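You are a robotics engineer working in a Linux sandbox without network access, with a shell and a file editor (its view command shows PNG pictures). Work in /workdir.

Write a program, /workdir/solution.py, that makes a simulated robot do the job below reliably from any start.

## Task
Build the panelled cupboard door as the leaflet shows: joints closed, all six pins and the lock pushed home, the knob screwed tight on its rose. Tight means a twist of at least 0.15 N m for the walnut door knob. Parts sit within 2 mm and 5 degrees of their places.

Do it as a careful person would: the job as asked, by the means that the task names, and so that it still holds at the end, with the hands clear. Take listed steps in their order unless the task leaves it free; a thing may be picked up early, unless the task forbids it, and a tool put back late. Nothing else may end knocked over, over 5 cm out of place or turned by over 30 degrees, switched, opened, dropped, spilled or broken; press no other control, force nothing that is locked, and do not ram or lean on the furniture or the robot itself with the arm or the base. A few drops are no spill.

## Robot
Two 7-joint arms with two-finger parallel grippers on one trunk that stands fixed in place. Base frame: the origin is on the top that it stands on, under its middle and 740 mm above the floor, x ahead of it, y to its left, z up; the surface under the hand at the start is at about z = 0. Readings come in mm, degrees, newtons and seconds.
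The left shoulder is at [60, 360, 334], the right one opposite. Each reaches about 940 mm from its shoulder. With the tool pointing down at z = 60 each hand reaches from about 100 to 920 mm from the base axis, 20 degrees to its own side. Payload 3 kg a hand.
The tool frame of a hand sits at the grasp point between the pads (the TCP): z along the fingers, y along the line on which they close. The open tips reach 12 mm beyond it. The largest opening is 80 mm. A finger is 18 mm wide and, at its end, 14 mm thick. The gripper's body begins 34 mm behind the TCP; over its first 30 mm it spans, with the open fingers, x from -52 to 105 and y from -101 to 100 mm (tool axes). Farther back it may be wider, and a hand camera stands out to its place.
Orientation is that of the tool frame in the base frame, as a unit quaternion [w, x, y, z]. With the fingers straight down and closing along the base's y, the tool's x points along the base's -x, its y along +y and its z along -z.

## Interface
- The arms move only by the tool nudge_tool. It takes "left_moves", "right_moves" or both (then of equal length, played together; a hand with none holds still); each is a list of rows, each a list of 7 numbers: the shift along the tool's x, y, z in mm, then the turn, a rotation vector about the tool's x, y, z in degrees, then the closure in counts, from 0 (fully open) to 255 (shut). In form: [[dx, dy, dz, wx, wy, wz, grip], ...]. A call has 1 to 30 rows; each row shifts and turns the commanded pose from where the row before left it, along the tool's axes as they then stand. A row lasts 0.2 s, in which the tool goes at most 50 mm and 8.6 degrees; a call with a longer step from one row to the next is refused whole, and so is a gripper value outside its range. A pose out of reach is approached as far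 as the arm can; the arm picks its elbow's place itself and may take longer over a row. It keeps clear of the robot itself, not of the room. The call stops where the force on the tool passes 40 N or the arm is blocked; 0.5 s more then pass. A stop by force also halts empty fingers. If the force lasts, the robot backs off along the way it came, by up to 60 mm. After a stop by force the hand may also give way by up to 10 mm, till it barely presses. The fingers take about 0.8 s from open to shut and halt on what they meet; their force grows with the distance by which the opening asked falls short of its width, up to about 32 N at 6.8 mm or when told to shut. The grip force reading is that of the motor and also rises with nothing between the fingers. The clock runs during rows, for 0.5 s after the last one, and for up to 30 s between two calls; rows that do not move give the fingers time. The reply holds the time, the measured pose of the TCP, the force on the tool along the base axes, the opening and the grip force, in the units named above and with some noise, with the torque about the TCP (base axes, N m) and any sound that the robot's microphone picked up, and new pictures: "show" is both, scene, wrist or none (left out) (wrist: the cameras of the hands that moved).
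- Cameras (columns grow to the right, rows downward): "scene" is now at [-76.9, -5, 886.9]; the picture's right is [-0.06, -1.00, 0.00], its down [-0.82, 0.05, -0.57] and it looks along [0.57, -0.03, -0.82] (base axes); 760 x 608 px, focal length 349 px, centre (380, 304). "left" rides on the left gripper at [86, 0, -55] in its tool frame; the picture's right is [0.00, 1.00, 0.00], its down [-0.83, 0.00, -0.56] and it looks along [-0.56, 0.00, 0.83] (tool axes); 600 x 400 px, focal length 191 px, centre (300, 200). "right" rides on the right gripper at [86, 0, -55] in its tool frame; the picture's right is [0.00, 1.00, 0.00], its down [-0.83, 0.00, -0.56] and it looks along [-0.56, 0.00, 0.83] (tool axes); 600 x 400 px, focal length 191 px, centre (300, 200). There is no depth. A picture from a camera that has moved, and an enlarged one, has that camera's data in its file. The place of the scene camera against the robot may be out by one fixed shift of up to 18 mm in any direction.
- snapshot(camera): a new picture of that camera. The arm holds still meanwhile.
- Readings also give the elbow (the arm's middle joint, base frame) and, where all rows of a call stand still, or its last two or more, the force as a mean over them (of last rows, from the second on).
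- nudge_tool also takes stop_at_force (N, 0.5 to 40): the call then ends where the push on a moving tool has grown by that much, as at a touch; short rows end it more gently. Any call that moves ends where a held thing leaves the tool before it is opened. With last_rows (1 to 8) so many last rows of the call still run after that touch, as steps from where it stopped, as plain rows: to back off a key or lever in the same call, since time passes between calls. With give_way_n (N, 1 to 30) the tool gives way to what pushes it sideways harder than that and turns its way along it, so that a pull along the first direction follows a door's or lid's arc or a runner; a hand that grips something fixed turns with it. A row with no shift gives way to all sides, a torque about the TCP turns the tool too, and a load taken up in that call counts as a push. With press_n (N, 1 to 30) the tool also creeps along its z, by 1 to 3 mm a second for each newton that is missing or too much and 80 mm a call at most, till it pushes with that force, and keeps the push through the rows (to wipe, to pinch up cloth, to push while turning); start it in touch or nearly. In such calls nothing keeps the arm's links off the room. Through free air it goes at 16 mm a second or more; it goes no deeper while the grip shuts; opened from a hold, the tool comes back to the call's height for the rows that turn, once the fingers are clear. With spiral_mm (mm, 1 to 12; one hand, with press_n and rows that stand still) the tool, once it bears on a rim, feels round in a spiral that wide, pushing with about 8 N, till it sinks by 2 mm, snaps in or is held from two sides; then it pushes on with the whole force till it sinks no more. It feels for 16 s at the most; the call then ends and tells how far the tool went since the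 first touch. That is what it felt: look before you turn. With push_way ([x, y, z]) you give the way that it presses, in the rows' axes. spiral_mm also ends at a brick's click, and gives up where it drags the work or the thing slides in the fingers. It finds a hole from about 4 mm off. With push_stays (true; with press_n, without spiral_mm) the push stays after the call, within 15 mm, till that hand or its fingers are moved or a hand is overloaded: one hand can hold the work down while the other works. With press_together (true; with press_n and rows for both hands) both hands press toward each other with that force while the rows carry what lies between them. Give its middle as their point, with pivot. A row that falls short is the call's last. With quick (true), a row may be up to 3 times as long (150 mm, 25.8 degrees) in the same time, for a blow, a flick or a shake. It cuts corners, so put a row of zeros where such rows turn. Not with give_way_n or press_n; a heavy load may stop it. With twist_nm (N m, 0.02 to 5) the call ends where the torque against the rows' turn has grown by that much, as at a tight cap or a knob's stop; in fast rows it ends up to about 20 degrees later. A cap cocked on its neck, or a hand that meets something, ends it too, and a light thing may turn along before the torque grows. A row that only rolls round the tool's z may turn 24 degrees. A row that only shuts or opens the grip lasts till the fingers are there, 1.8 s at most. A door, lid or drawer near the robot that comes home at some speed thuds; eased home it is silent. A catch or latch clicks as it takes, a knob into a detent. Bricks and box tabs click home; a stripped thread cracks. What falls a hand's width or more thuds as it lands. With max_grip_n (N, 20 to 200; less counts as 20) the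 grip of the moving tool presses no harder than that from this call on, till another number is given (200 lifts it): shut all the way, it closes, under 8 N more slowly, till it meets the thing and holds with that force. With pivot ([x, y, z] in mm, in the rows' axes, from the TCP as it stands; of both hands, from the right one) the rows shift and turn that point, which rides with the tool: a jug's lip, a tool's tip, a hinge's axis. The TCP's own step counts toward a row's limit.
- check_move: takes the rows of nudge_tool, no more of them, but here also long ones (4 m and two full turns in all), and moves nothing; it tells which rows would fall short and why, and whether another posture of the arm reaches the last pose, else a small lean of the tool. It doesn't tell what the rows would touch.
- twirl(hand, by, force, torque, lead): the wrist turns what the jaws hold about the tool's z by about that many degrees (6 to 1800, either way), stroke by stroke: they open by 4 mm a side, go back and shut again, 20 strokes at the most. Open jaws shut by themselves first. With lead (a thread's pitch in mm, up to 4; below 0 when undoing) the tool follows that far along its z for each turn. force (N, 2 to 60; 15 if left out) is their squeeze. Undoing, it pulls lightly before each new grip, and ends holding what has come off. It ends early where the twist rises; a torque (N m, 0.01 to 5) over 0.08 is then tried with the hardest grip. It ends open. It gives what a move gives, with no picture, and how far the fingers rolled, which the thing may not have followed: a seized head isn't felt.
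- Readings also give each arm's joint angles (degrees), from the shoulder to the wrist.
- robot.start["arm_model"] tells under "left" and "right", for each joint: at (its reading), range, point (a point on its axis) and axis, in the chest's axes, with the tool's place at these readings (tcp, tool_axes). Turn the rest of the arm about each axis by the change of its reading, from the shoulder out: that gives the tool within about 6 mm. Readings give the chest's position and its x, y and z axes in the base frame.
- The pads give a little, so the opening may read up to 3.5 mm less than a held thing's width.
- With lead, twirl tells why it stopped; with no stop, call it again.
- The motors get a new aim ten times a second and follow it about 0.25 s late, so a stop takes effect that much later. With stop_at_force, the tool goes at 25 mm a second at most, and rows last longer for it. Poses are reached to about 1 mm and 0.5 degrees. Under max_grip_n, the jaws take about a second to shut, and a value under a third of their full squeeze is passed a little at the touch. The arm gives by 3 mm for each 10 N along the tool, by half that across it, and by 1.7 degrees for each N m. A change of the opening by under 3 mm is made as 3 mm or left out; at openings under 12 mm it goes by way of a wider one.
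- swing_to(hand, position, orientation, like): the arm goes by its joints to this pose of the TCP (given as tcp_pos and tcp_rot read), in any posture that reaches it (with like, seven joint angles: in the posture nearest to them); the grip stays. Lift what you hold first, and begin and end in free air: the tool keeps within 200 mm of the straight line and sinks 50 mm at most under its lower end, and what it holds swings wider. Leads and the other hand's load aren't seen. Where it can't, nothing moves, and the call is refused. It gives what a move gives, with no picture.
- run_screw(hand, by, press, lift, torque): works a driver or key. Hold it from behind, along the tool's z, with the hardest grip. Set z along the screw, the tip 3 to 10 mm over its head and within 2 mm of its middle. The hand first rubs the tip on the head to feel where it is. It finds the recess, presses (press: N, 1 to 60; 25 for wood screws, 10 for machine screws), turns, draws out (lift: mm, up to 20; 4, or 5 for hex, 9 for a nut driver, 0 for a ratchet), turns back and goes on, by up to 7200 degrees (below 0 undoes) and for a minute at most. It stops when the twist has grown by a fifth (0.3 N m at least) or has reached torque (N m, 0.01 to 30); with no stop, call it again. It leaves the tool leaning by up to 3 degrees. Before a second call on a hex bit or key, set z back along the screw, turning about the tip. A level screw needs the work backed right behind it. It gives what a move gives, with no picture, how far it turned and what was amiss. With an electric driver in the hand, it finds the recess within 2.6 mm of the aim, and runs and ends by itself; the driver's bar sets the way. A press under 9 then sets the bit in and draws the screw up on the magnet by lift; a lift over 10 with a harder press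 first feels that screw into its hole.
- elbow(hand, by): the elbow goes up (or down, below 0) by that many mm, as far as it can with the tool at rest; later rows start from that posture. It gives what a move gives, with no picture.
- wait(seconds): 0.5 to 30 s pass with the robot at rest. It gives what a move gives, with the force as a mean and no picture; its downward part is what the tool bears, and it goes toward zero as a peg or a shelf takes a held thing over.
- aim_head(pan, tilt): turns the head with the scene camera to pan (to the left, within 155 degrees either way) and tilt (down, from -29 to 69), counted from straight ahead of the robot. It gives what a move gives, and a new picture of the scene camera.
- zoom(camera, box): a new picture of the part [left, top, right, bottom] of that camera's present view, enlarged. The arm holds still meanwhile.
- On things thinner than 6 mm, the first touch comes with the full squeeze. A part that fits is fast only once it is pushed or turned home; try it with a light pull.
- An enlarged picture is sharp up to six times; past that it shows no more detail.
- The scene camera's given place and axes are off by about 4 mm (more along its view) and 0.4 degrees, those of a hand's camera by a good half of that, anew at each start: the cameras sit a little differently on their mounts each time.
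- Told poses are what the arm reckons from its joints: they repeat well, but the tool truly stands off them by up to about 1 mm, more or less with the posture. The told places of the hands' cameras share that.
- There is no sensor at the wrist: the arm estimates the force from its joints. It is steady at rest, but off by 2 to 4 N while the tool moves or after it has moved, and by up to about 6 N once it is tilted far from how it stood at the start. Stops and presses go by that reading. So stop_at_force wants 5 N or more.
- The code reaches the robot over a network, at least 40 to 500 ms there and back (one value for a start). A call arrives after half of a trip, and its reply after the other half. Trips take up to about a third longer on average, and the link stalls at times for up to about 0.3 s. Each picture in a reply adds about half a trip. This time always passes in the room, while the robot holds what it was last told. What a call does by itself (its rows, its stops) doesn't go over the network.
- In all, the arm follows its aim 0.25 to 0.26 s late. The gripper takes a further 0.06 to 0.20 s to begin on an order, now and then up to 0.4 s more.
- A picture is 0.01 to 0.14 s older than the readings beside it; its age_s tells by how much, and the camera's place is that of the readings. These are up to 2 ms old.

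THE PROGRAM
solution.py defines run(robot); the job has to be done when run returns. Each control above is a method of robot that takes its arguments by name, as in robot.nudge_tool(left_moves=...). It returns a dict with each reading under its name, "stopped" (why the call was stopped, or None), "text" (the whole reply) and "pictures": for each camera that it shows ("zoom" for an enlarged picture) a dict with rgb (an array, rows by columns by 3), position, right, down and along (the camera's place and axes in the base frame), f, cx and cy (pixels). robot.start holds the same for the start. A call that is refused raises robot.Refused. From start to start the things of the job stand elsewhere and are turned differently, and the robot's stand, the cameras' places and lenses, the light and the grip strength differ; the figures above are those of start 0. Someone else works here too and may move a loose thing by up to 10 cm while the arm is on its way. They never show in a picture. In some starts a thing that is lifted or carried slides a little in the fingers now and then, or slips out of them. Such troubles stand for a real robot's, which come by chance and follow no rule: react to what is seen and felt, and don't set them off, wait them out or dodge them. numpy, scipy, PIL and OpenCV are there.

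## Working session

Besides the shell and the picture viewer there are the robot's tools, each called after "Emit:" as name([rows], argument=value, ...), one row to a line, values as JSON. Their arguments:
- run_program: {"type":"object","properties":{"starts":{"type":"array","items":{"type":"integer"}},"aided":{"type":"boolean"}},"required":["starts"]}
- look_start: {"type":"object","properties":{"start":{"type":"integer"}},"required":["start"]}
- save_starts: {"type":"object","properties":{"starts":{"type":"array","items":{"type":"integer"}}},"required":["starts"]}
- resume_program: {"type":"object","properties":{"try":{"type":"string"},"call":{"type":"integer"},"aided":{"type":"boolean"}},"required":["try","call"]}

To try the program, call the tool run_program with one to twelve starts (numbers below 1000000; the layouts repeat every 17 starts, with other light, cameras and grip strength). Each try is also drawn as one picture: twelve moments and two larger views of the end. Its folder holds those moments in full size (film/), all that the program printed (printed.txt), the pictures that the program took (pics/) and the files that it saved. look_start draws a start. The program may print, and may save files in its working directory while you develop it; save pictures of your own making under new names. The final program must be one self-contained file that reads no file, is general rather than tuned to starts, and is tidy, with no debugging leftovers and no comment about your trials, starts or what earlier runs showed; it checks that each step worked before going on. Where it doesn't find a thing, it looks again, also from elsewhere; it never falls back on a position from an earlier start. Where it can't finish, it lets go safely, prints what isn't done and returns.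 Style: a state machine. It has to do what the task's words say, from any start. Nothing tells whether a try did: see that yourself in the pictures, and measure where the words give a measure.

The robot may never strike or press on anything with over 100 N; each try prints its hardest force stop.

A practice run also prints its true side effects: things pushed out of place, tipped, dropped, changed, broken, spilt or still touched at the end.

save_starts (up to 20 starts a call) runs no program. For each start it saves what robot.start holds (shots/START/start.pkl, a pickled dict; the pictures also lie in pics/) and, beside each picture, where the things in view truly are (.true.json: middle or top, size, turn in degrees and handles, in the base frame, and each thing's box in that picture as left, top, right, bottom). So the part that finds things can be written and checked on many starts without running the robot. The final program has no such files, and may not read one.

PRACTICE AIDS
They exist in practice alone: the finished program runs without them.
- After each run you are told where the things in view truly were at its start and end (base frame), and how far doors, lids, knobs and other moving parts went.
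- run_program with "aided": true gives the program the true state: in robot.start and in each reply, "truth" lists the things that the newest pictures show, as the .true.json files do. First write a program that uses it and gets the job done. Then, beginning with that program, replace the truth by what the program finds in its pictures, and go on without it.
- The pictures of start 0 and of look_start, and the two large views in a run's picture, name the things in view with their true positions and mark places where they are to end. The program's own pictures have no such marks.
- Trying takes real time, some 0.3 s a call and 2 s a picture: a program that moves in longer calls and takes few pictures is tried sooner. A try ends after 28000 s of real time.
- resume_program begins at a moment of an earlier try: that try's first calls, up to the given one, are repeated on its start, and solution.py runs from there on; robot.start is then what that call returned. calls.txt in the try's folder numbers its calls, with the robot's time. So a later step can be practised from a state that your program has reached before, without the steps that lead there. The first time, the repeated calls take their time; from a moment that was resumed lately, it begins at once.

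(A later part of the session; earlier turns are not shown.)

```bash
cd /workdir && wc -l src/*.py && cat src/a_geometry.py src/b_kit.py
```

```text
  122 src/a_geometry.py
  164 src/b_kit.py
  364 src/c_vision.py
  173 src/d_arm.py
  156 src/e_bench.py
  644 src/f_job.py
 1623 total
import itertools
from collections import Counter
from dataclasses import dataclass, field, replace
from enum import Enum, auto

import cv2
import numpy as np
from scipy.optimize import least_squares
from scipy.spatial.transform import Rotation

# ---------------------------------------------------------------------------
# Geometry (millimetres and degrees)
# ---------------------------------------------------------------------------

AHEAD, LEFT, UP = np.eye(3)
FINGERS_DOWN = np.diag([-1.0, 1.0, -1.0])


def turn(vector):
    """Rotation matrix of a rotation vector."""
    return Rotation.from_rotvec(np.array(vector, float), degrees=True).as_matrix()


def turn_of(rot):
    """Rotation vector of a rotation matrix."""
    return Rotation.from_matrix(rot).as_rotvec(degrees=True)


def wrap(angle, low=-180.0):
    return (angle - low) % 360.0 + low


def length(vectors):
    return np.linalg.norm(vectors, axis=-1)


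def unit(vectors):
    return vectors / (length(vectors)[..., None] + 1e-12)


def angle_between(a, b):
    return np.degrees(np.arccos(np.clip(unit(a) @ unit(b), -1, 1)))


class Pose:
    """A rigid transform; `a @ b` chains poses or maps points."""

    def __init__(self, pos=(0, 0, 0), rot=None):
        self.pos = np.array(pos, float)
        self.rot = np.eye(3) if rot is None else rot

    def __matmul__(self, other):
        if isinstance(other, Pose):
            return Pose(self.pos + self.rot @ other.pos, self.rot @ other.rot)
        return self.pos + np.asarray(other, float) @ self.rot.T

    @property
    def inv(self):
        return Pose(-self.rot.T @ self.pos, self.rot.T)

    @property
    def axis(self):
        return self.rot[:, 2]

    @property
    def yaw(self):
        r = self.rot
        return np.degrees(np.arctan2(r[1, 0] - r[0, 1], r[0, 0] + r[1, 1]))

    @property
    def tilt(self):
        return angle_between(self.axis, UP)

    def moved(self, shift):
        return Pose(self.pos + shift, self.rot)

    def at_height(self, z):
        return Pose([*self.pos[:2], z], self.rot)

    def levelled(self, z):
        return flat(*self.pos[:2], z, self.yaw)


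def flat(x, y, z=0.0, yaw=0.0):
    return Pose([x, y, z], turn(UP * yaw))


def twist(vector):
    """Pose from a shift and a rotation vector."""
    return Pose(vector[:3], turn(vector[3:6]))


def tool(x, y, z, yaw=0.0, tilt=0.0):
    """Hand pose with the fingers down, tilted about the line they close on."""
    return Pose([x, y, z], turn(UP * yaw) @ turn(-LEFT * tilt) @ FINGERS_DOWN)


def box(xs, ys, zs):
    return np.array(list(itertools.product(xs, ys, zs)), float)


def rectangle(xs, ys, z):
    return np.array([[xs[0], ys[0], z], [xs[1], ys[0], z], [xs[1], ys[1], z], [xs[0], ys[1], z]], float)


def circle(radius, z, x=0.0, y=0.0, count=32):
    a = np.arange(count) * 2 * np.pi / count
    return np.stack([x + radius * np.cos(a), y + radius * np.sin(a), np.full(count, float(z))], axis=1)


def span(half):
    return (-half, half)


def gap(points, pose, boxes):
    """The least distance from the points to boxes that lie in the pose's frame; negative inside."""
    local = pose.inv @ points
    return min(np.maximum(one.min(axis=0) - local, local - one.max(axis=0)).max(axis=1).min(initial=np.inf) for one in boxes)


def grown(points, margin):
    return np.vstack([points + shift for shift in rectangle(span(margin), span(margin), 0)])


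# ---------------------------------------------------------------------------
# The kit. A part's frame has its origin under its middle; in the finished door
# its axes are the door's: x from the hanging to the closing stile, y along them.
# ---------------------------------------------------------------------------

BOARD_Z = 9.0
WOOD = 20.0
DOOR_Z = BOARD_Z + WOOD
JOINT_YS = (-89.0, -5.0, 84.0)
STUD = (3.0, -47.0)
LOCK_HOLE = (3.0, 40.0)
BOARD_IN_DOOR = flat(111, 0)
HALF_TURN = flat(0, 0, 0, 180)


def loop(points):
    """Closed line; lines run with the face that they bound on their left."""
    return np.vstack([points, points[:1]])


def spaced(lines):
    """Points and tangents about every 3 mm along the lines."""
    points, tangents = [], []
    for line in lines:
        for a, b in zip(line[:-1], line[1:]):
            count = max(1, int(length(b - a) / 3))
            points += [a + (b - a) * (i + 0.5) / count for i in range(count)]
            tangents += [unit(b - a)] * count
    return np.reshape(points, (-1, 3)), np.reshape(tangents, (-1, 3))


def filled(solid, pitch):
    """A grid of points that fills a box."""
    ranges = zip(solid.min(axis=0), solid.max(axis=0))
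    return box(*(np.linspace(low, high, int((high - low) / pitch) + 2) for low, high in ranges))


@dataclass(eq=False)
class Shape:
    """A kind of thing: its bulk as convex solids, its top edges as lines and holes."""
    material: str
    width: float
    face: float  # height of the outline that shows from above
    solids: list
    lines: list = field(default_factory=list)
    holes: list = field(default_factory=list)
    round: bool = False

    def __post_init__(self):
        self.corners = np.vstack(self.solids)
        self.height = self.corners[:, 2].max()
        self.middle = np.array([0, 0, self.height / 2])
        self.size = length(self.corners - self.middle).max()
        self.points, self.tangents = spaced(self.lines + [loop(hole)[::-1] for hole in self.holes])
        self.cloud = self.corners if self.round else np.vstack([filled(one, self.width / 5) for one in self.solids])
        self.bulk = np.vstack([self.cloud, self.points])

    def turned(self, vector):
        """The motion that turns the shape about its middle."""
        return Pose(self.middle, turn(vector)) @ Pose(-self.middle)

    def on_side(self, tilt=90):
        """The pose of a turned part that lies along the x axis."""
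        return Pose(UP * self.width / 2, turn(LEFT * tilt)) @ Pose(-self.middle)


def rail_shape(width):
    w, t = width / 2, width / 2 - 7
    half = [np.array(line, float) for line in (
        [[-43, -t - 1, WOOD], [-43, -w, WOOD], [43, -w, WOOD], [43, -t - 1, WOOD]],
        [[49, -t, 14], [67, -t, 14]], [[69, 2 - t, 12], [69, t - 2, 12]], [[67, t, 14], [49, t, 14]])]
    return Shape("oak", width, WOOD, [box(span(43), span(w), (0, WOOD)), box(span(69), span(t), (6, 14))],
                 half + [line * [-1, -1, 1] for line in half], [circle(4.18, 14, x, 0, 16) for x in span(56)])


def stile_shape(hole_x, more_solids=(), more_holes=()):
    return Shape("oak", 38, WOOD, [box(span(19), span(109), (0, WOOD)), *more_solids],
                 [loop(rectangle(span(19), span(109), WOOD))],
                 [circle(4.18, WOOD, hole_x, y, 16) for y in JOINT_YS] + list(more_holes))


def plate_shape(material, depth, breadth, height):
    xs, ys = span(depth / 2), span(breadth / 2)
    return Shape(material, depth, height, [box(xs, ys, (0, height))], [loop(rectangle(xs, ys, height))])


def turned_shape(material, profile, **edges):
    """A lathe-turned part from its (radius, height) profile."""
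    solids = [np.vstack([circle(*a), circle(*b)]) for a, b in zip(profile[:-1], profile[1:]) if b[1] > a[1]]
    radius, face = max(profile)
    return Shape(material, 2 * radius, face, solids, round=True, **edges)


BOARD = plate_shape("board", 340, 860, BOARD_Z)
EASEL_FOOT = plate_shape("paper", 190, 418, 2)
FENCE = plate_shape("oak", 43, 242, 15)
RACK = plate_shape("oak", 68, 110, 15)
PEG = turned_shape("oak", [(7, 0), (7, 14)])
HANGING = stile_shape(6)
CLOSING = stile_shape(-6, [box(span(2.5), span(2.5), (WOOD, 32)) + [*STUD, 0]], [circle(8.25, WOOD, *LOCK_HOLE, 16)])
TOP_RAIL, NARROW_RAIL, WIDE_RAIL = rail_shape(40), rail_shape(32), rail_shape(50)
PANEL = Shape("walnut", 59, 12, [box(span(48.5), span(29.5), (7, 13)), box(span(41), span(22), (0, WOOD))],
              [loop(rectangle(span(48.5), span(29.5), 12))])
PIN = turned_shape("red", [(2, 0), (4, 5), (4, 33.4), (3.4, 34)])
PIN_HEAD = turned_shape("red", [(4, 12), (4, 33.4), (3.4, 34)])
ROSE = turned_shape("brass", [(14, 0), (14, 2.8), (12.65, 4)], lines=[loop(circle(12.7, 4))], holes=[circle(2.9, 4, count=16)])
LOCK = turned_shape("brass", [(7.1, 0), (8, 1.5), (8, 18), (10.5, 18), (10.5, 26), (9.5, 27)], holes=[circle(5.65, 27, count=16)])
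KNOB = turned_shape("walnut", [(9, 0), (9, 3), (6.8, 9), (6.8, 13), (14, 17), (14, 25), (11, 28.5), (4, 29.5)])

FIXTURES = [(FENCE, flat(-11.5, 0, BOARD_Z)), (RACK, flat(144, 222, BOARD_Z)), (PEG, flat(233, 200, BOARD_Z))]
STORED_AT = {PIN: 12.0, ROSE: 19.0}  # heights in the rack and on the peg
GRIP_HEIGHT = {PANEL: 16.0, PIN: 34.0, ROSE: 10.0, LOCK: 31.7, KNOB: 26.0}
WAISTS = {PIN: (29, 18, 10), ROSE: (2,), LOCK: (22,), KNOB: (21,)}  # where a toppled part can be held


@dataclass(eq=False)
class Place:
    """Where a part belongs, in the door's frame, and how far it has got."""
    name: str
    shape: Shape
    home: Pose
    start: Pose  # where it is set down or has entered its hole
    room: list  # boxes that must be empty for the part and the fingers
    groove: int = 0  # the side, along y, of a rail's only groove
    at: Pose = None
    tight: bool = False
    done: bool = False

    @property
    def goals(self):
        """The poses at the start that look alike."""
        step = {CLOSING: 360, PIN: 30, ROSE: 30, KNOB: 30}.get(self.shape, 180)
        return [self.start @ flat(0, 0, 0, yaw) for yaw in range(0, 360, step)]


def slid_in(name, shape, x, y, start_x, finger_xs, groove=0):
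    reach, side = shape.corners[:, :2].max(axis=0) + 6
    fingers = 62 if shape is CLOSING else side + 18
    room = [box((x, start_x + reach), (y - side, y + side), (0, 60)), box(finger_xs, (y - fingers, y + fingers), (0, 60))]
    return Place(name, shape, flat(x, y, BOARD_Z), flat(start_x, y, BOARD_Z), room, groove)


def put_on(name, shape, x, y, z, rim):
    return Place(name, shape, flat(x, y, z), flat(x, y, rim - 4), [box(span(30), span(30), (DOOR_Z, 70)) + [x, y, 0]])


def leaflet():
    """The places in the leaflet's order; the hanging stile comes ready in its fence."""
    stud, lock_hole = np.add(STUD, (124, 0)), np.add(LOCK_HOLE, (124, 0))
    hanging = flat(0, 0, BOARD_Z)
    return [Place("hanging stile", HANGING, hanging, hanging, [], at=hanging, done=True),
            slid_in("narrow rail", NARROW_RAIL, 62, JOINT_YS[1], 100, (45, 135)),
            slid_in("top rail", TOP_RAIL, 62, JOINT_YS[0], 100, (45, 135), groove=1),
            slid_in("wide rail", WIDE_RAIL, 62, JOINT_YS[2], 100, (45, 135), groove=-1),
            slid_in("upper panel", PANEL, 62, -45, 184, (130, 225)),
            slid_in("lower panel", PANEL, 62, 35, 184, (130, 225)),
            slid_in("closing stile", CLOSING, 124, 0, 156, (124, 208)),
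            *(put_on(f"pin {number}", PIN, x, y, 12, DOOR_Z)
              for number, (x, y) in enumerate(itertools.product((6, 118), JOINT_YS), 1)),
            put_on("rose", ROSE, *stud, DOOR_Z, 41),
            put_on("lock", LOCK, *lock_hole, 11, DOOR_Z),
            put_on("knob", KNOB, *stud, 33, 41)]
```

```bash
cd /workdir && cat src/c_vision.py
```

```text
# ---------------------------------------------------------------------------
# Vision: shapes are searched for in a top view and then fitted to edges
# ---------------------------------------------------------------------------

CAMERA_MOUNT = Pose([86, 0, -55], np.array([[0, 1, 0], [-0.827, 0, -0.563], [-0.563, 0, 0.827]]).T)

# Brightness, yellowness and redness against the grey board, and how far they vary. Brass may glint.
MATERIALS = {"board": [((0.0, 0.0, 0.0), (0.7, 0.18, 0.1))],
             "paper": [((0.2, 0.2, 0.02), (0.6, 0.14, 0.06))],
             "oak": [((-0.1, 0.57, 0.105), (0.5, 0.1, 0.05))],
             "walnut": [((-0.5, 0.35, 0.2), (0.45, 0.11, 0.07))],
             "red": [((-0.6, 0.75, 0.6), (0.7, 0.3, 0.22))],
             "brass": [((-0.2, 0.85, 0.0), (0.9, 0.3, 0.06)), ((0.55, 0.3, -0.05), (0.18, 0.3, 0.08))]}
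GOOD, FOUND = 0.85, 0.5  # support at which a search ends, and below which a fit is no find


def tint(rgb):
    """Logarithmic brightness, yellowness, and redness beyond that of brass."""
    r, g, b = np.moveaxis(np.log(rgb + 12), -1, 0)
    yellow = (r + g) / 2 - b
    return np.stack([(r + g + b) / 3, yellow, r - g - 0.27 * yellow], axis=-1)


def likeness(tints, material, slack=1):
    distances = [length((tints - colour) / np.multiply(spread, slack)) for colour, spread in MATERIALS[material]]
    return np.exp(-0.5 * np.min(distances, axis=0) ** 2)


@dataclass
class Camera:
    """What is learnt about a camera: how it truly sits and how the board looks to it."""
    correction: Pose = field(default_factory=Pose)
    grey: tuple = (4.9, -0.04, -0.03)


def finger_solids(opening):
    """The two fingers as convex pieces in the tool frame."""
    half = opening / 2
    pad = box(span(9), (half, half + 14), (-9, 12.2))
    arm = np.vstack([rectangle(span(10), (half + 4, half + 17), -9), rectangle(span(11), (half + 10, half + 31), -34)])
    return [piece * [1, side, 1] for piece in (pad, arm) for side in (1, -1)]


class View:
    """A picture with its camera; `opening` is given for a hand's camera."""

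    def __init__(self, picture, camera, opening=None):
        self.camera = camera
        self.told = Pose(picture["position"], np.array([picture["right"], picture["down"], picture["along"]]).T)
        self.focal, self.centre = picture["f"], np.array([picture["cx"], picture["cy"]]) - 0.5
        self.rgb = cv2.GaussianBlur(np.asarray(picture["rgb"], np.float32)[..., :3], (0, 0), 0.8)
        self.floor = -np.inf  # what lies lower is sunk in something
        self.open = np.zeros(self.rgb.shape[:2], np.uint8)
        self.open[3:-3, 3:-3] = 1
        if opening is not None:
            self.open[max(0, int(self.centre[1] + 0.84 * self.focal)):] = 0
            hand = self.told @ CAMERA_MOUNT.inv
            self.hide([hand @ piece for piece in finger_solids(opening)])

    @property
    def pose(self):
        return self.told @ self.camera.correction

    def project(self, points):
        local = self.pose.inv @ points
        return self.centre + self.focal * local[..., :2] / np.maximum(local[..., 2:], 1.0)

    def rays(self, pixels):
        flat_rays = (pixels - self.centre) / self.focal
        return unit(np.concatenate([flat_rays, np.ones_like(flat_rays[..., :1])], axis=-1) @ self.pose.rot.T)

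    def scale(self, point):
        """Pixels to the millimetre at a point."""
        return self.focal / max((self.pose.inv @ point)[2], 20.0)

    def mask(self, solids):
        mask = np.zeros(self.rgb.shape[:2], np.uint8)
        for solid in solids:
            pixels = np.clip(self.project(solid), -4000, 4000)
            cv2.fillConvexPoly(mask, cv2.convexHull(np.round(pixels * 8).astype(np.int32)), 1, shift=3)
        return mask

    def hide(self, solids):
        self.open[cv2.dilate(self.mask(solids), np.ones((5, 5))) > 0] = 0

    def sees(self, pixels):
        return lookup(self.open, pixels, cv2.INTER_NEAREST) > 0

    def tints(self, points):
        """The tints at those of the points that are in sight."""
        pixels = self.project(points)
        return tint(lookup(self.rgb, pixels))[self.sees(pixels)]

    def balance(self, board_points):
        """Learn the board's grey; it is the least yellow thing at the points."""
        tints = self.tints(board_points)
        self.camera.grey = np.median(tints[tints[:, 1] < np.percentile(tints[:, 1], 10) + 0.15], axis=0)


def lookup(image, pixels, mode=cv2.INTER_LINEAR):
    """Values of an image at an array of pixel positions; zero outside it."""
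    grid = np.clip(pixels, -9999, 9999).astype(np.float32).reshape(pixels.shape[0], -1, 2)
    return cv2.remap(image, grid[..., 0], grid[..., 1], mode).reshape(pixels.shape[:-1] + image.shape[2:])


def silhouette(view, shape, pose):
    """Points and tangents, in the part's frame, of the outline that a view has of it."""
    points, tangents = [], []
    for solid in shape.solids:
        pixels = view.project(pose @ solid).astype(np.float32)
        hull = loop(solid[cv2.convexHull(pixels, clockwise=True, returnPoints=False)[:, 0]])
        steps = np.diff(hull, axis=0)
        counts = np.maximum(1, length(steps) // 1.5).astype(int)
        shares = np.concatenate([(np.arange(count) + 0.5) / count for count in counts])[:, None]
        points.append(np.repeat(hull[:-1], counts, axis=0) + shares * np.repeat(steps, counts, axis=0))
        tangents.append(np.repeat(unit(steps), counts, axis=0))
    points, tangents = np.vstack(points), np.vstack(tangents)
    pixels, normals = image_normals(view, pose, points, tangents)
    outer = lookup(view.mask([pose @ solid for solid in shape.solids]), pixels + 2 * normals, cv2.INTER_NEAREST) == 0
    return points[outer], tangents[outer]


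def image_normals(view, pose, points, tangents):
    pixels = view.project(pose @ points)
    along = unit(view.project(pose @ (points + 0.1 * tangents)) - pixels)
    return pixels, along[:, ::-1] * [-1, 1]


@dataclass
class Edges:
    """Model points, each with the plane through the camera in which its edge was found."""
    view: View
    points: np.ndarray
    planes: np.ndarray
    strength: np.ndarray

    def gaps(self, pose):
        return np.sum(self.planes * (pose @ self.points - self.view.pose.pos), axis=1)


def find_edges(view, shape, pose, reach):
    """Look for each visible edge of the shape within `reach` mm of where `pose` puts it."""
    points, tangents = shape.points, shape.tangents
    if angle_between(pose.axis, view.pose.pos - pose.pos) > 78:
        points, tangents = points[:0], tangents[:0]
    if shape.round:
        points, tangents = (np.vstack(pair) for pair in zip((points, tangents), silhouette(view, shape, pose)))
    if len(points) < 8:
        return None
    pixels, normals = image_normals(view, pose, points, tangents)
    seen = view.sees(pixels) & ((pose @ points)[:, 2] > view.floor)
    if seen.sum() < 8:
        return None
    points, pixels, normals = points[seen], pixels[seen], normals[seen]
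    scale = view.scale(pose @ shape.middle)
    limit = max(2, int(reach * scale + 0.5))
    steps = np.arange(-limit - 4, limit + 5)
    across, along = normals[:, None] * steps[:, None], normals[:, None, ::-1] * [1, -1]
    profile = np.mean([lookup(view.rgb, pixels[:, None] + across + side * along) for side in (-1.2, 0, 1.2)], axis=0)
    change = length(profile[:, 2:] - profile[:, :-2])
    before, here, after = change[:, 2:-4], change[:, 3:-3], change[:, 4:-2]
    inside, outside = tint(profile[:, 1:-7]), tint(profile[:, 7:-1])
    alike = likeness(inside - view.camera.grey, shape.material, (1.5, 2, 2.5))
    contrast = length((inside - outside) * [1, 2, 2])
    merit = (here >= before) * (here > after) * alike * contrast ** 2 / (contrast ** 2 + 0.2 ** 2)
    offsets = steps[4:-4]
    best = (np.arange(len(points)), np.argmax(merit * (here + 8) ** 0.5 * np.exp(-0.5 * (offsets / limit) ** 2), axis=1))
    bend = np.minimum(before[best] + after[best] - 2 * here[best], -1e-6)
    shift = offsets[best[1]] + np.clip(0.5 * (before[best] - after[best]) / bend, -0.5, 0.5)
    found = pixels + normals * shift[:, None]
    planes = unit(np.cross(view.rays(found - along[:, 0]), view.rays(found + along[:, 0])))
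    return Edges(view, points, planes, merit[best])


@dataclass
class Fit:
    """A fitted pose and the share of the shape's visible edges that were found there."""
    shape: Shape
    pose: Pose
    support: float = 0.0
    edges: list = field(default_factory=list)
    examined: bool = False

    @property
    def toppled(self):
        return self.pose.tilt > 45

    @property
    def evidence(self):
        return self.support ** 2 * sum(len(found.points) for found in self.edges)


def fit(views, shape, start, spread, reaches=(3, 3, 2, 1.2, 0.8), axes=np.eye(3)):
    """Fit a pose to the edges. `spread` says how far it may shift along and turn about `axes`."""
    pose, edges = start, []
    origin = start @ shape.middle
    for reach in reaches:
        edges = [found for found in (find_edges(view, shape, pose, reach) for view in views) if found]
        if not edges:
            return Fit(shape, pose)
        for _ in range(3):
            middle = pose @ shape.middle
            drift = np.r_[(middle - origin) @ axes, turn_of(pose.rot @ start.rot.T) @ axes]
            rows, targets = [np.diag(1 / np.array(spread, float))], [-drift / spread]
            for found in edges:
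                gaps, noise = found.gaps(pose), 0.3 + 0.7 / found.view.scale(middle)
                weights = np.sqrt(found.strength / (1 + (gaps / max(0.4 * reach, noise)) ** 2) ** 2) / (2 * noise)
                levers = np.radians(np.cross(pose @ found.points - middle, found.planes))
                rows.append(np.hstack([found.planes @ axes, levers @ axes]) * weights[:, None])
                targets.append(-gaps * weights)
            step = np.linalg.lstsq(np.vstack(rows), np.concatenate(targets), rcond=None)[0]
            rot = turn(axes @ step[3:]) @ pose.rot
            pose = Pose(middle + axes @ step[:3] - rot @ shape.middle, rot)
    hits = [(np.abs(found.gaps(pose)) < 0.3 + 0.7 / found.view.scale(pose.pos)) * np.minimum(found.strength / 0.4, 1)
            for found in edges]
    return Fit(shape, pose, float(np.concatenate(hits).mean()), edges)


def edge_layers(image):
    """Edge directions as doubled angles, of unit length where the edge is clear."""
    dx, dy = (np.atleast_3d(cv2.Sobel(image.astype(np.float32), cv2.CV_32F, *order)) / 8 for order in ((1, 0), (0, 1)))
    edges = np.sum((dx + 1j * dy) ** 2, axis=-1)
    return np.dstack([edges.real, edges.imag]) / (np.abs(edges)[..., None] + 0.06 ** 2)


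def top_view(views, material, grid, pitch):
    """Edge directions and likeness to the material at a level grid of points."""
    tints, seen = np.zeros(grid.shape), np.zeros(grid.shape[:2], np.uint8)
    for view in views:
        pixels = view.project(grid)
        shown = view.sees(pixels)
        if shown.any():
            smooth = cv2.GaussianBlur(view.rgb, (0, 0), 0.3 * pitch * view.scale(grid.mean(axis=(0, 1))))
            tints[shown], seen[shown] = tint(lookup(smooth, pixels)[shown]) - view.camera.grey, 1
    layers = np.dstack([edge_layers(tints * [1, 2, 2]), likeness(tints, material)])
    return cv2.GaussianBlur((layers * cv2.erode(seen, np.ones((3, 3)))[..., None]).astype(np.float32), (0, 0), 0.7)


def template(shape, pose, eye, pitch, half):
    """The layers of `top_view` as the shape alone would fill them; the grid lies at z = 0."""
    def painted(pieces):
        image = np.zeros((4 * half + 2, 4 * half + 2), np.uint8)
        for piece in (pose @ piece for piece in pieces):
            shadow = (eye + (piece - eye) * eye[2] / (eye[2] - piece[:, 2:]))[:, :2]
            cv2.fillConvexPoly(image, cv2.convexHull(np.round((shadow / pitch + half) * 16 + 4).astype(np.int32)), 255, shift=3)
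        return cv2.resize(image, None, fx=0.5, fy=0.5, interpolation=cv2.INTER_AREA) / 255

    holes = painted(shape.holes if pose.tilt < 45 else [])
    inside = painted(shape.solids) * (1 - holes)
    top = inside if shape.round else painted([solid[solid[:, 2] == solid[:, 2].max()] for solid in shape.solids]) * (1 - holes)
    edges = edge_layers(0.1 * inside + 0.3 * top)
    around = cv2.dilate(inside, np.ones((9, 9))) - cv2.dilate(inside, np.ones((3, 3)))
    return np.dstack([edges / length(edges).sum(), top / top.sum() - 0.5 * around / around.sum()]).astype(np.float32)


def search(views, shape, rest, frame, half, pitch):
    """Scores and poses of the shape, resting level with a frame and within `half` of it."""
    upright = rest.tilt < 45
    plane = frame.moved(UP * (shape.face if upright else shape.width / 2))
    margin, steps = int((shape.size + shape.height / 2) / pitch) + 4, int(half / pitch)
    line = np.arange(-steps - margin, steps + margin + 1) * pitch
    grid = np.dstack([*np.meshgrid(line, line), np.zeros((len(line), len(line)))])
    eye = views[0].pose.pos
    layers = top_view([view for view in views if length(view.pose.pos - eye) < 3], shape.material, plane @ grid, pitch)
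    yaws = [0] if shape.round and upright else np.linspace(0, 360 if shape.round else 180, int(shape.size / pitch) + 2, endpoint=False)
    poses = [plane.inv @ frame @ flat(0, 0, 0, yaw) @ rest for yaw in yaws]
    scores = [cv2.matchTemplate(layers, template(shape, pose, plane.inv @ eye, pitch, margin), cv2.TM_CCORR) for pose in poses]
    best, which = np.max(scores, axis=0), np.argmax(scores, axis=0)
    window = int(max(shape.width / 2, 20) / pitch) | 1
    return [(best[row, column], plane @ poses[which[row, column]].moved(grid[row + margin, column + margin]))
            for row, column in np.argwhere((best == cv2.dilate(best, np.ones((window, window)))) & (best > 0.25))]


def colour_share(views, shape, pose):
    """How much of the shape, placed at the pose, is in sight and has its material's colour."""
    middle = shape.cloud.mean(axis=0)
    points = pose @ (middle + 0.75 * (shape.cloud - middle))
    alike = [likeness(view.tints(points) - view.camera.grey, shape.material) for view in views]
    return float(np.concatenate(alike).sum() / max(sum(map(len, alike)), 0.7 * len(points)))


def stances(shape):
    """The ways in which a shape may rest: what shows of it, its pose, and variants with the same outline."""
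    if shape in (BOARD, EASEL_FOOT, ROSE):
        return [(shape, Pose(), [Pose()])]
    if shape.round:
        ways = [Pose(), shape.turned(AHEAD * 180)]
        return [(PIN_HEAD, Pose(), ways[:1]) if shape is PIN else (shape, Pose(), ways), (shape, shape.on_side(), ways)]
    flips = [Pose(), HALF_TURN] if shape in (HANGING, CLOSING) else [Pose()]
    leans = [0 * AHEAD, 12 * AHEAD, -12 * AHEAD, 12 * LEFT, -12 * LEFT]
    return [(shape, Pose(), [flip @ shape.turned(lean) for lean in leans for flip in flips])]


def same_place(shape, pose, other):
    """Whether a shape at a pose would be just another reading of a known thing."""
    offset = other.pose.inv @ pose @ shape.middle - other.shape.middle
    if shape.round or other.shape.round:
        return shape.round and other.shape.round and length(offset[:2]) < 0.5 * (shape.width + other.shape.width) + 4
    inside = np.all(np.abs(offset[:2]) < other.shape.corners[:, :2].max(axis=0))
    return inside and shape.material == other.shape.material and abs(wrap(4 * (pose.yaw - other.pose.yaw))) < 30


def locate(views, shape, frames, half, floors=(BOARD_Z,), wanted=1, known=(), spread=(8, 8, 4, 6, 6, 8)):
    """The best distinct fits of the shape within `half` of any of the frames, apart from the known things."""
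    pitch = max(2 / max(view.scale(frames[0].pos) for view in views), shape.size / 45)
    reaches = max(pitch, 2) * np.array([2, 1.5, 1.5, 1, 0.6, 0.4])
    fits = []
    for floor, (showing, rest, ways) in itertools.product(floors, stances(shape)):
        spots = [spot for frame in frames for spot in search(views, showing, rest, frame.levelled(floor), half, pitch)]
        spots = (pose for _, pose in sorted(spots, key=lambda spot: -spot[0])
                 if not any(same_place(shape, pose, other) for other in [*known, *fits] if other.support > GOOD))
        for spot in itertools.islice(spots, wanted + 5):
            for way in ways:
                one = fit(views, showing, spot @ way, spread, reaches)
                one.support *= min(1, colour_share(views, showing, one.pose) / 0.35) * (0.85 if one.toppled else 1)
                one.shape = shape
                fits = distinct([*fits, one], wanted)
                if one.support > GOOD or one.support < 0.2:
                    break
            if len(fits) == wanted and fits[-1].support > GOOD:
                return fits
    return [one for one in fits if one.support > FOUND]


def distinct(fits, count):
    """The best of the fits that are not readings of one another."""
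    kept = []
    for one in sorted(fits, key=lambda one: -one.support):
        if len(kept) < count and not any(same_place(one.shape, one.pose, other) for other in kept):
            kept.append(one)
    return kept


def camera_correction(fits, start):
    """How a hand's camera truly sits, from fits of one level, unmoved part seen from several sides."""
    def misfit(x):
        pose, correction = flat(*x[6:8], start.pos[2], x[8]), twist(x[:6])
        gaps = [x[:3] / 3, x[3:6] / 0.4]
        for found in (found for one in fits for found in one.edges):
            local = (found.view.told @ correction).inv @ pose @ found.points
            gaps.append(np.sum(found.planes @ found.view.pose.rot * local, axis=1) * np.sqrt(found.strength))
        return np.concatenate(gaps)

    x = least_squares(misfit, np.r_[np.zeros(6), start.pos[:2], start.yaw], loss="soft_l1", f_scale=0.5).x
    return twist(x[:6]), flat(*x[6:8], start.pos[2], x[8])


def stripes(view, rail):
    """How unevenly the rail's side that faces the camera is lit from top to bottom; a groove shows so."""
    side = np.sign((rail.pose.inv @ view.pose.pos)[1])
    heights = np.linspace(3.5, 16.5, 27)
    face = box(np.linspace(-35, 35, 36), [side * rail.shape.width / 2], heights).reshape(36, 27, 3)
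    profile = np.median(tint(lookup(view.rgb, view.project(rail.pose @ face)))[..., 0], axis=0)
    return np.std(profile - np.polyval(np.polyfit(heights, profile, 1), heights))


def slot_yaw(views, pose):
    """The direction of the dark key slot in an upright lock."""
    angles, radii = np.radians(np.arange(180)), np.r_[-3:-1:5j, 1:3:5j]
    face = np.dstack([np.outer(np.cos(angles), radii), np.outer(np.sin(angles), radii), np.full((180, 10), LOCK.height)])
    light = sum(tint(lookup(view.rgb, view.project(pose @ face)))[..., 0].mean(axis=1) for view in views)
    return pose.yaw + np.degrees(np.angle(-light @ np.exp(2j * angles))) / 2
```

```bash
cd /workdir && cat src/d_arm.py src/e_bench.py
```

```text
# ---------------------------------------------------------------------------
# The arms
# ---------------------------------------------------------------------------

FULL_OPENING = 80.0
TIP = 12.2
PAD = 9.0  # half the width of a finger
UPPER_ARM, FOREARM = 327.0, 393.0
TOUCH_N, FIRM_N = 6.0, 25.0
HOME_JOINTS = [-18, -27, 0, 148, 0, 58, -18]


class Setback(Exception):
    """A step did not work out; the state machine recovers and tries again."""


def hand_boxes(opening):
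    """The bulk of a hand in the tool frame: the two pads first, then the fingers, body, camera and wrist."""
    half = opening / 2
    pad = box(span(PAD), (half, half + 14), (-9, TIP))
    return [pad, pad * [1, -1, 1], box(span(10.5), span(half + 24), (-21, -9)),
            box(span(11), span(half + 31), (-34, -21)), box(span(32), span(102), (-110, -34)),
            box(span(52), span(55), (-90, -46)), box((0, 95), span(55), (-90, -49)),
            box((0, 108), span(55), (-90, -66)), box(span(60), span(60), (-300, -90))]


def zoom_box(view, points):
    """The box of the picture's proportions that holds the points."""
    pixels, size = view.project(points), np.array(view.rgb.shape[1::-1])
    low, high = np.clip(pixels.min(axis=0), 0, size), np.clip(pixels.max(axis=0), 0, size)
    extent = size * max(*(high - low) / size, 1 / 6)
    corner = np.clip((low + high - extent) / 2, 0, size - extent)
    return [int(value) for value in (*corner, *(corner + extent))]


def heading(hand):
    return Pose(rot=hand.rot @ FINGERS_DOWN).yaw


class Arm:
    """One arm with its gripper and camera. Every move starts from the measured pose."""

    def __init__(self, robot, side, readings):
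        self.robot, self.side, self.readings = robot, side, readings
        self.sign = 1 if side == "left" else -1
        self.shoulder = np.array([60.0, 360.0 * self.sign, 334.0])
        self.home = tool(420, 480 * self.sign, 300)
        self.closure = 0
        self.camera = Camera()
        self.full_view = View(robot.start["pictures"][side], Camera())

    @property
    def pose(self):
        w, x, y, z = self.readings[f"{self.side}_tcp_rot"]
        return Pose(self.readings[f"{self.side}_tcp_pos"], Rotation.from_quat([x, y, z, w]).as_matrix())

    @property
    def opening(self):
        return self.readings[f"{self.side}_gripper_width"]

    def holds(self, width):
        return abs(self.opening - width + 1) < 3 and self.readings[f"{self.side}_gripper_force"] > 8

    def easy_heading(self, point):
        """The hand's heading above a point with the wrist in the middle of its range."""
        x, y, _ = point - self.shoulder
        return np.degrees(np.arctan2(y, x)) - 45 * self.sign

    def roll(self, pose):
        """How far the wrist is turned from the middle of its range; near the ends its joint tells which."""
        roll = wrap(heading(pose) - self.easy_heading(pose.pos))
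        now = self.sign * (self.readings[f"{self.side}_joint angles"][6] + 45)
        return now + wrap(roll - now) if abs(roll) > 160 else roll

    def wrist(self, pose):
        behind = pose.pos - 207 * pose.axis
        inward = (self.shoulder - behind) * [1, 1, 0]
        return behind + 88 * unit(inward - inward @ pose.axis * pose.axis)

    def forearm(self, pose):
        """Points from the wrist to the raised elbow."""
        wrist = self.wrist(pose)
        line, stretch = unit(self.shoulder - wrist), length(self.shoulder - wrist)
        along = (FOREARM ** 2 - UPPER_ARM ** 2 + stretch ** 2) / (2 * stretch)
        return np.linspace(wrist, wrist + along * line + max(0, FOREARM ** 2 - along ** 2) ** 0.5 * unit(UP - line[2] * line), 6)

    def strain(self, pose):
        """Zero for an easy pose, infinite for one out of reach."""
        stretch, roll = length(self.wrist(pose) - self.shoulder), abs(self.roll(pose))
        if not 238 < stretch < 712 or roll > 158:
            return np.inf
        return max(0, stretch - 660, 290 - stretch) / 50 + max(0, roll - 120) / 40

    def path(self, start, goal, step, turn_step):
        """Poses on a line or, if the way is long, an arc round the shoulder. The hand turns the way it has room for."""
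        ends = np.array([complex(*(pose.pos - self.shoulder)[:2]) for pose in (start, goal)])
        yaws = np.array([self.easy_heading(pose.pos) + self.roll(pose) for pose in (start, goal)])
        if abs(wrap(yaws[1] - yaws[0])) < 5 and abs(ends[1] - ends[0]) < 30:
            yaws[1] = yaws[0] + wrap(yaws[1] - yaws[0])
        leans = [turn_of(pose.rot @ FINGERS_DOWN @ turn(-UP * yaw)) for pose, yaw in zip((start, goal), yaws)]
        far = np.hypot(abs(np.log(ends[1] / ends[0])) * abs(ends).max(), goal.pos[2] - start.pos[2])
        count = int(np.ceil(max(far / step, (abs(yaws[1] - yaws[0]) + length(leans[1] - leans[0])) / turn_step, 1)))
        spots = np.linspace(start.pos, goal.pos, count + 1)
        if abs(ends[1] - ends[0]) > 100:
            arc = np.exp(np.linspace(*np.log(ends), count + 1))
            spots[:, :2] = self.shoulder[:2] + np.c_[arc.real, arc.imag]
        turns = zip(np.linspace(*leans, count + 1), np.linspace(*yaws, count + 1))
        return [Pose(spot, turn(lean) @ turn(UP * yaw) @ FINGERS_DOWN) for spot, (lean, yaw) in zip(spots, turns)][1:]

    def rows(self, goals, step, turn_step, pause):
        """Rows through the goals, with `pause` still rows at each so that no corner is cut."""
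        poses = [self.pose]
        for goal in goals:
            poses += self.path(poses[-1], goal, step, turn_step) + [goal] * pause
        changes = (a.inv @ b for a, b in zip(poses[:-1], poses[1:]))
        return [[*change.pos.tolist(), *turn_of(change.rot).tolist(), self.closure] for change in changes]

    def send(self, rows, **options):
        """Play rows; returns why they were stopped, if they were."""
        for first in range(0, len(rows), 30):
            self.readings.update(self.robot.nudge_tool(**{f"{self.side}_moves": rows[first:first + 30]}, **options))
            if self.readings["stopped"]:
                break
        return self.readings["stopped"]

    def reaches(self, *goals):
        try:
            return "fall short" not in self.robot.check_move(**{f"{self.side}_moves": self.rows(goals, 160, 60, 0)})["text"]
        except self.robot.Refused:
            return False

    def move(self, *goals, step=40, touch=None):
        """Go through the goals. With `touch` (N) stop at a contact; returns whether there was one."""
        stop = self.send(self.rows(goals, step, 8, 1), **({"stop_at_force": touch} if touch else {}))
        if stop and not (touch and "as much as was asked" in stop):
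            raise Setback(stop)
        miss = self.pose.inv @ goals[-1]
        if not touch and (length(miss.pos) > 10 or length(turn_of(miss.rot)) > 5):
            raise Setback(f"the {self.side} arm fell short of its goal")
        return bool(stop)

    def feel(self, goal, way, touch=TOUCH_N, beyond=5.0):
        """Go along `way` to a touch near the goal, slowly at the last; returns how far short of it that came."""
        far = (goal.pos - self.pose.pos) @ way > 9
        if not (far and self.move(goal.moved(-6 * way), step=5, touch=touch)):
            self.move(goal.moved(beyond * way), step=1.5, touch=touch)
        return (goal.pos - self.pose.pos) @ way

    def grip(self, opening):
        closure = int(np.clip(round(255 * (1 - opening / FULL_OPENING)), 0, 255))
        if closure != self.closure or abs(self.opening - opening) > 2:
            self.closure = closure
            self.send([[0] * 6 + [closure]])

    def untwist(self):
        """At home, undo the twist that the upper arm gathers on its ways."""
        if abs(self.readings[f"{self.side}_joint angles"][2]) > 30:
            place, rot = (list(self.readings[f"{self.side}_tcp_{key}"]) for key in ("pos", "rot"))
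            self.readings.update(self.robot.swing_to(hand=self.side, position=place, orientation=rot, like=HOME_JOINTS))

    def would_show(self, pose, points):
        """Whether the camera would have the points in sight, in front of the fingers."""
        self.full_view.told = pose @ CAMERA_MOUNT
        pixels, fingers = self.full_view.project(points), self.full_view.project(pose @ [PAD, 0, TIP])
        return np.all((pixels > 10) & (pixels < [2 * fingers[0] - 10, fingers[1]]))

    def look(self, points):
        """An enlarged picture of the points."""
        self.full_view.told = self.pose @ CAMERA_MOUNT
        reply = self.robot.zoom(camera=self.side, box=zoom_box(self.full_view, points))
        return View(reply["pictures"]["zoom"], self.camera, self.opening)


# ---------------------------------------------------------------------------
# The bench: what is where, how it can be taken and where there is room
# ---------------------------------------------------------------------------

SAFE_Z = 54.0  # above everything that stands on the board
PLAY = 7.0  # the jaws open this much wider than a part
EASEL = Pose([110, 0, 0], turn(LEFT * -30)) @ box([0], np.linspace(-225, 225, 31), np.linspace(0, 315, 22))


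def floors(shape, near=BOARD_Z):
    """The heights at which a part may rest, the nearest first."""
    return sorted({0, BOARD_Z, STORED_AT.get(shape, BOARD_Z), 18, 24, DOOR_Z}, key=lambda floor: abs(floor - near))


@dataclass
class Hold:
    """A way to take a part: the hand's pose, the part's once the jaws have shut, and what speaks against it."""
    cost: float
    hand: Pose
    part: Pose
    width: float
    grounded: bool = False  # the fingertips go down to what the part rests on

    @property
    def grip(self):
        return self.part.inv @ self.hand


def posed(shape, pose, rot):
    """The pose with another rotation about the shape's middle."""
    return Pose(pose @ shape.middle - rot @ shape.middle, rot)


def wood_holds(shape, pose):
    """Across the part, in its middle or beside it, with the hand upright or leaning."""
    across = pose.rot[:, 0 if shape is CLOSING else 1]
    level = unit(across * [1, 1, 0])
    righted = turn(unit(np.cross(across, level)) * angle_between(across, level)) @ pose.rot
    part = posed(shape, pose, turn(UP * pose.yaw) if pose.tilt < 3 else righted)
    frame = part @ flat(0, 0, GRIP_HEIGHT.get(shape, 15), 90 * (shape is CLOSING))
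    for offset, yaw, tilt in itertools.product((0, 17, -17, 28, -28), (0, 180), (0, 20, -20)):
        yield Hold(abs(offset) / 30 + abs(tilt) / 15, frame @ tool(offset, 0, 0, yaw, tilt), part, shape.width)


def upright_holds(shape, pose):
    part = posed(shape, pose, turn(UP * pose.yaw))
    grounded = shape is ROSE and abs(part.pos[2] - STORED_AT[ROSE]) > 3
    for yaw in range(0, 360, 15 if shape is LOCK else 30):
        yield Hold(0, part @ tool(0, 0, TIP if grounded else GRIP_HEIGHT[shape], yaw), part, shape.width, grounded)


def toppled_holds(shape, pose):
    """Across a toppled part with a corner of the pads, so that the hand can tilt it up; or else by its ends."""
    inverted = pose.tilt > 150
    ground = (pose @ shape.corners)[:, 2].min()
    for yaw in range(0, 180, 45) if inverted else [np.degrees(np.arctan2(*pose.axis[1::-1]))]:
        part = posed(shape, pose, turn(UP * yaw) @ turn(LEFT * (180 if inverted else pose.tilt)))
        for height, way, tilt in itertools.product(WAISTS[shape], (0, 180), (0, 20, 31, -40, -51)):
            hand, waist = tool(0, 0, 0, yaw + way, tilt), part @ [0, 0, height]
            corner = waist - UP * min(waist[2] - ground, shape.width / 2)
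            yield Hold(0.2 * abs(height - WAISTS[shape][0]) + abs(tilt) / 100,
                       hand.moved(corner - hand @ [PAD * np.sign(tilt), 0, TIP]), part, shape.width, True)
        for offset, way in itertools.product(() if inverted else (0, 4, -4, 7, -7), span(90)):
            hand = tool(*(part @ shape.middle)[:2], ground + TIP, yaw + way) @ Pose(AHEAD * offset)
            yield Hold(2 + abs(offset) / 4, hand, part, shape.height, True)


def holds(thing):
    ways = wood_holds if not thing.shape.round else toppled_holds if thing.toppled else upright_holds
    return ways(thing.shape, thing.pose)


def attitudes(thing):
    """How a part may be put aside, best first. A rose is let go just past upright so that it falls over."""
    shape = thing.shape
    if not thing.toppled:
        return [Pose()]
    if shape is ROSE:
        return [shape.on_side(76).moved(UP * height) for height in (32, 42)]
    return [shape.on_side()] if shape is PIN else [Pose(), shape.on_side()]


class Bench:
    """The door's frame, the easel, the places of the parts and the parts that still lie about."""

    def __init__(self):
        self.door = None
        self.easel = np.zeros((0, 3))
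        self.places = leaflet()
        self.loose = []
        self.refuted = []

    @property
    def board(self):
        return self.door @ BOARD_IN_DOOR

    def place_of(self, shape):
        return next(place for place in self.places if place.shape is shape)

    def built(self):
        return [Fit(place.shape, self.door @ place.at, 1.0) for place in self.places if place.at]

    def obstacles(self, but=None):
        if not self.door:
            return self.easel
        things = [Fit(shape, self.door @ pose) for shape, pose in FIXTURES] + self.built() + self.loose
        return np.vstack([self.easel] + [thing.pose @ thing.shape.bulk for thing in things if thing is not but])

    def on_board(self, points, margin=0.0):
        return np.all(np.abs(self.board.inv @ points)[:, :2] < BOARD.corners[:, :2].max(axis=0) + margin, axis=1)

    def headroom(self, points):
        """How high the lowest of the points is above the board or the table."""
        return np.min(points[:, 2] - BOARD_Z * self.on_board(points, 12))

    def clearance(self, arm, hand, boxes, obstacles):
        """How far the hand keeps from the obstacles, its body from the ground and the forearm from the easel."""
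        forearm = length(self.easel[:, None] - arm.forearm(hand)).min(initial=np.inf) - 85
        body = self.headroom(hand @ np.vstack(boxes[3:])) if self.door else np.inf
        return min(gap(obstacles[length(obstacles - hand.pos) < 330], hand, boxes), body, forearm)

    def blockers(self, place, but):
        return [thing for thing in self.loose
                if thing is not but and gap(thing.pose @ thing.shape.bulk, self.door, place.room) < 0]

    def spots(self, thing):
        """Poses on the board, in the door's frame, that leave room all round and to work in; nearest first."""
        shape, now = thing.shape, self.door.inv @ thing.pose
        obstacles, rooms = self.obstacles(thing), [one for place in self.places if not place.done for one in place.room]
        poses = [flat(x, y, BOARD_Z, yaw) for x in range(-20, 261, 20) for y in range(-400, 401, 25)
                 for yaw in ((0,) if shape.round else (0, 90))]
        room = 50 if thing.toppled else 26
        for pose in sorted(poses, key=lambda pose: length(pose.pos - now.pos) + 0.5 * length(pose.pos - BOARD_IN_DOOR.pos)):
            if (length(pose.pos - now.pos) > 40 and self.on_board(self.door @ pose @ shape.corners, -8).all()
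                    and gap(pose @ shape.bulk, Pose(), rooms) > 12 and gap(obstacles, self.door @ pose, [shape.corners]) > room):
                yield pose

    def shoves(self, thing):
        """Short shifts over the board that bring a thing no nearer to any other."""
        obstacles, outline = self.obstacles(thing), [thing.shape.corners]
        least = min(gap(obstacles, thing.pose, outline) - 1, 4)
        for far, yaw in itertools.product((15, 30, 45, 60), range(0, 360, 45)):
            shift = turn(UP * (thing.pose.yaw + yaw)) @ AHEAD * far
            if (self.on_board(grown(thing.pose.pos[None] + shift, 20)).all()
                    and all(gap(obstacles, thing.pose.moved(share * shift), outline) > least for share in (0.25, 0.5, 0.75, 1))):
                yield shift

    def take_stock(self, views):
        """Find the parts that are not yet built in."""
        zones = [self.board @ flat(x, y) for x in span(125) for y in (-375, -125, 125, 375)]
        self.loose = []
        for shape, wanted in Counter(place.shape for place in self.places if not place.at).items():
            known = self.built() + self.loose + [thing for thing in self.refuted if thing.shape is shape]
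            self.loose += locate(views, shape, zones, 130, (STORED_AT.get(shape, BOARD_Z),), wanted, known)
```

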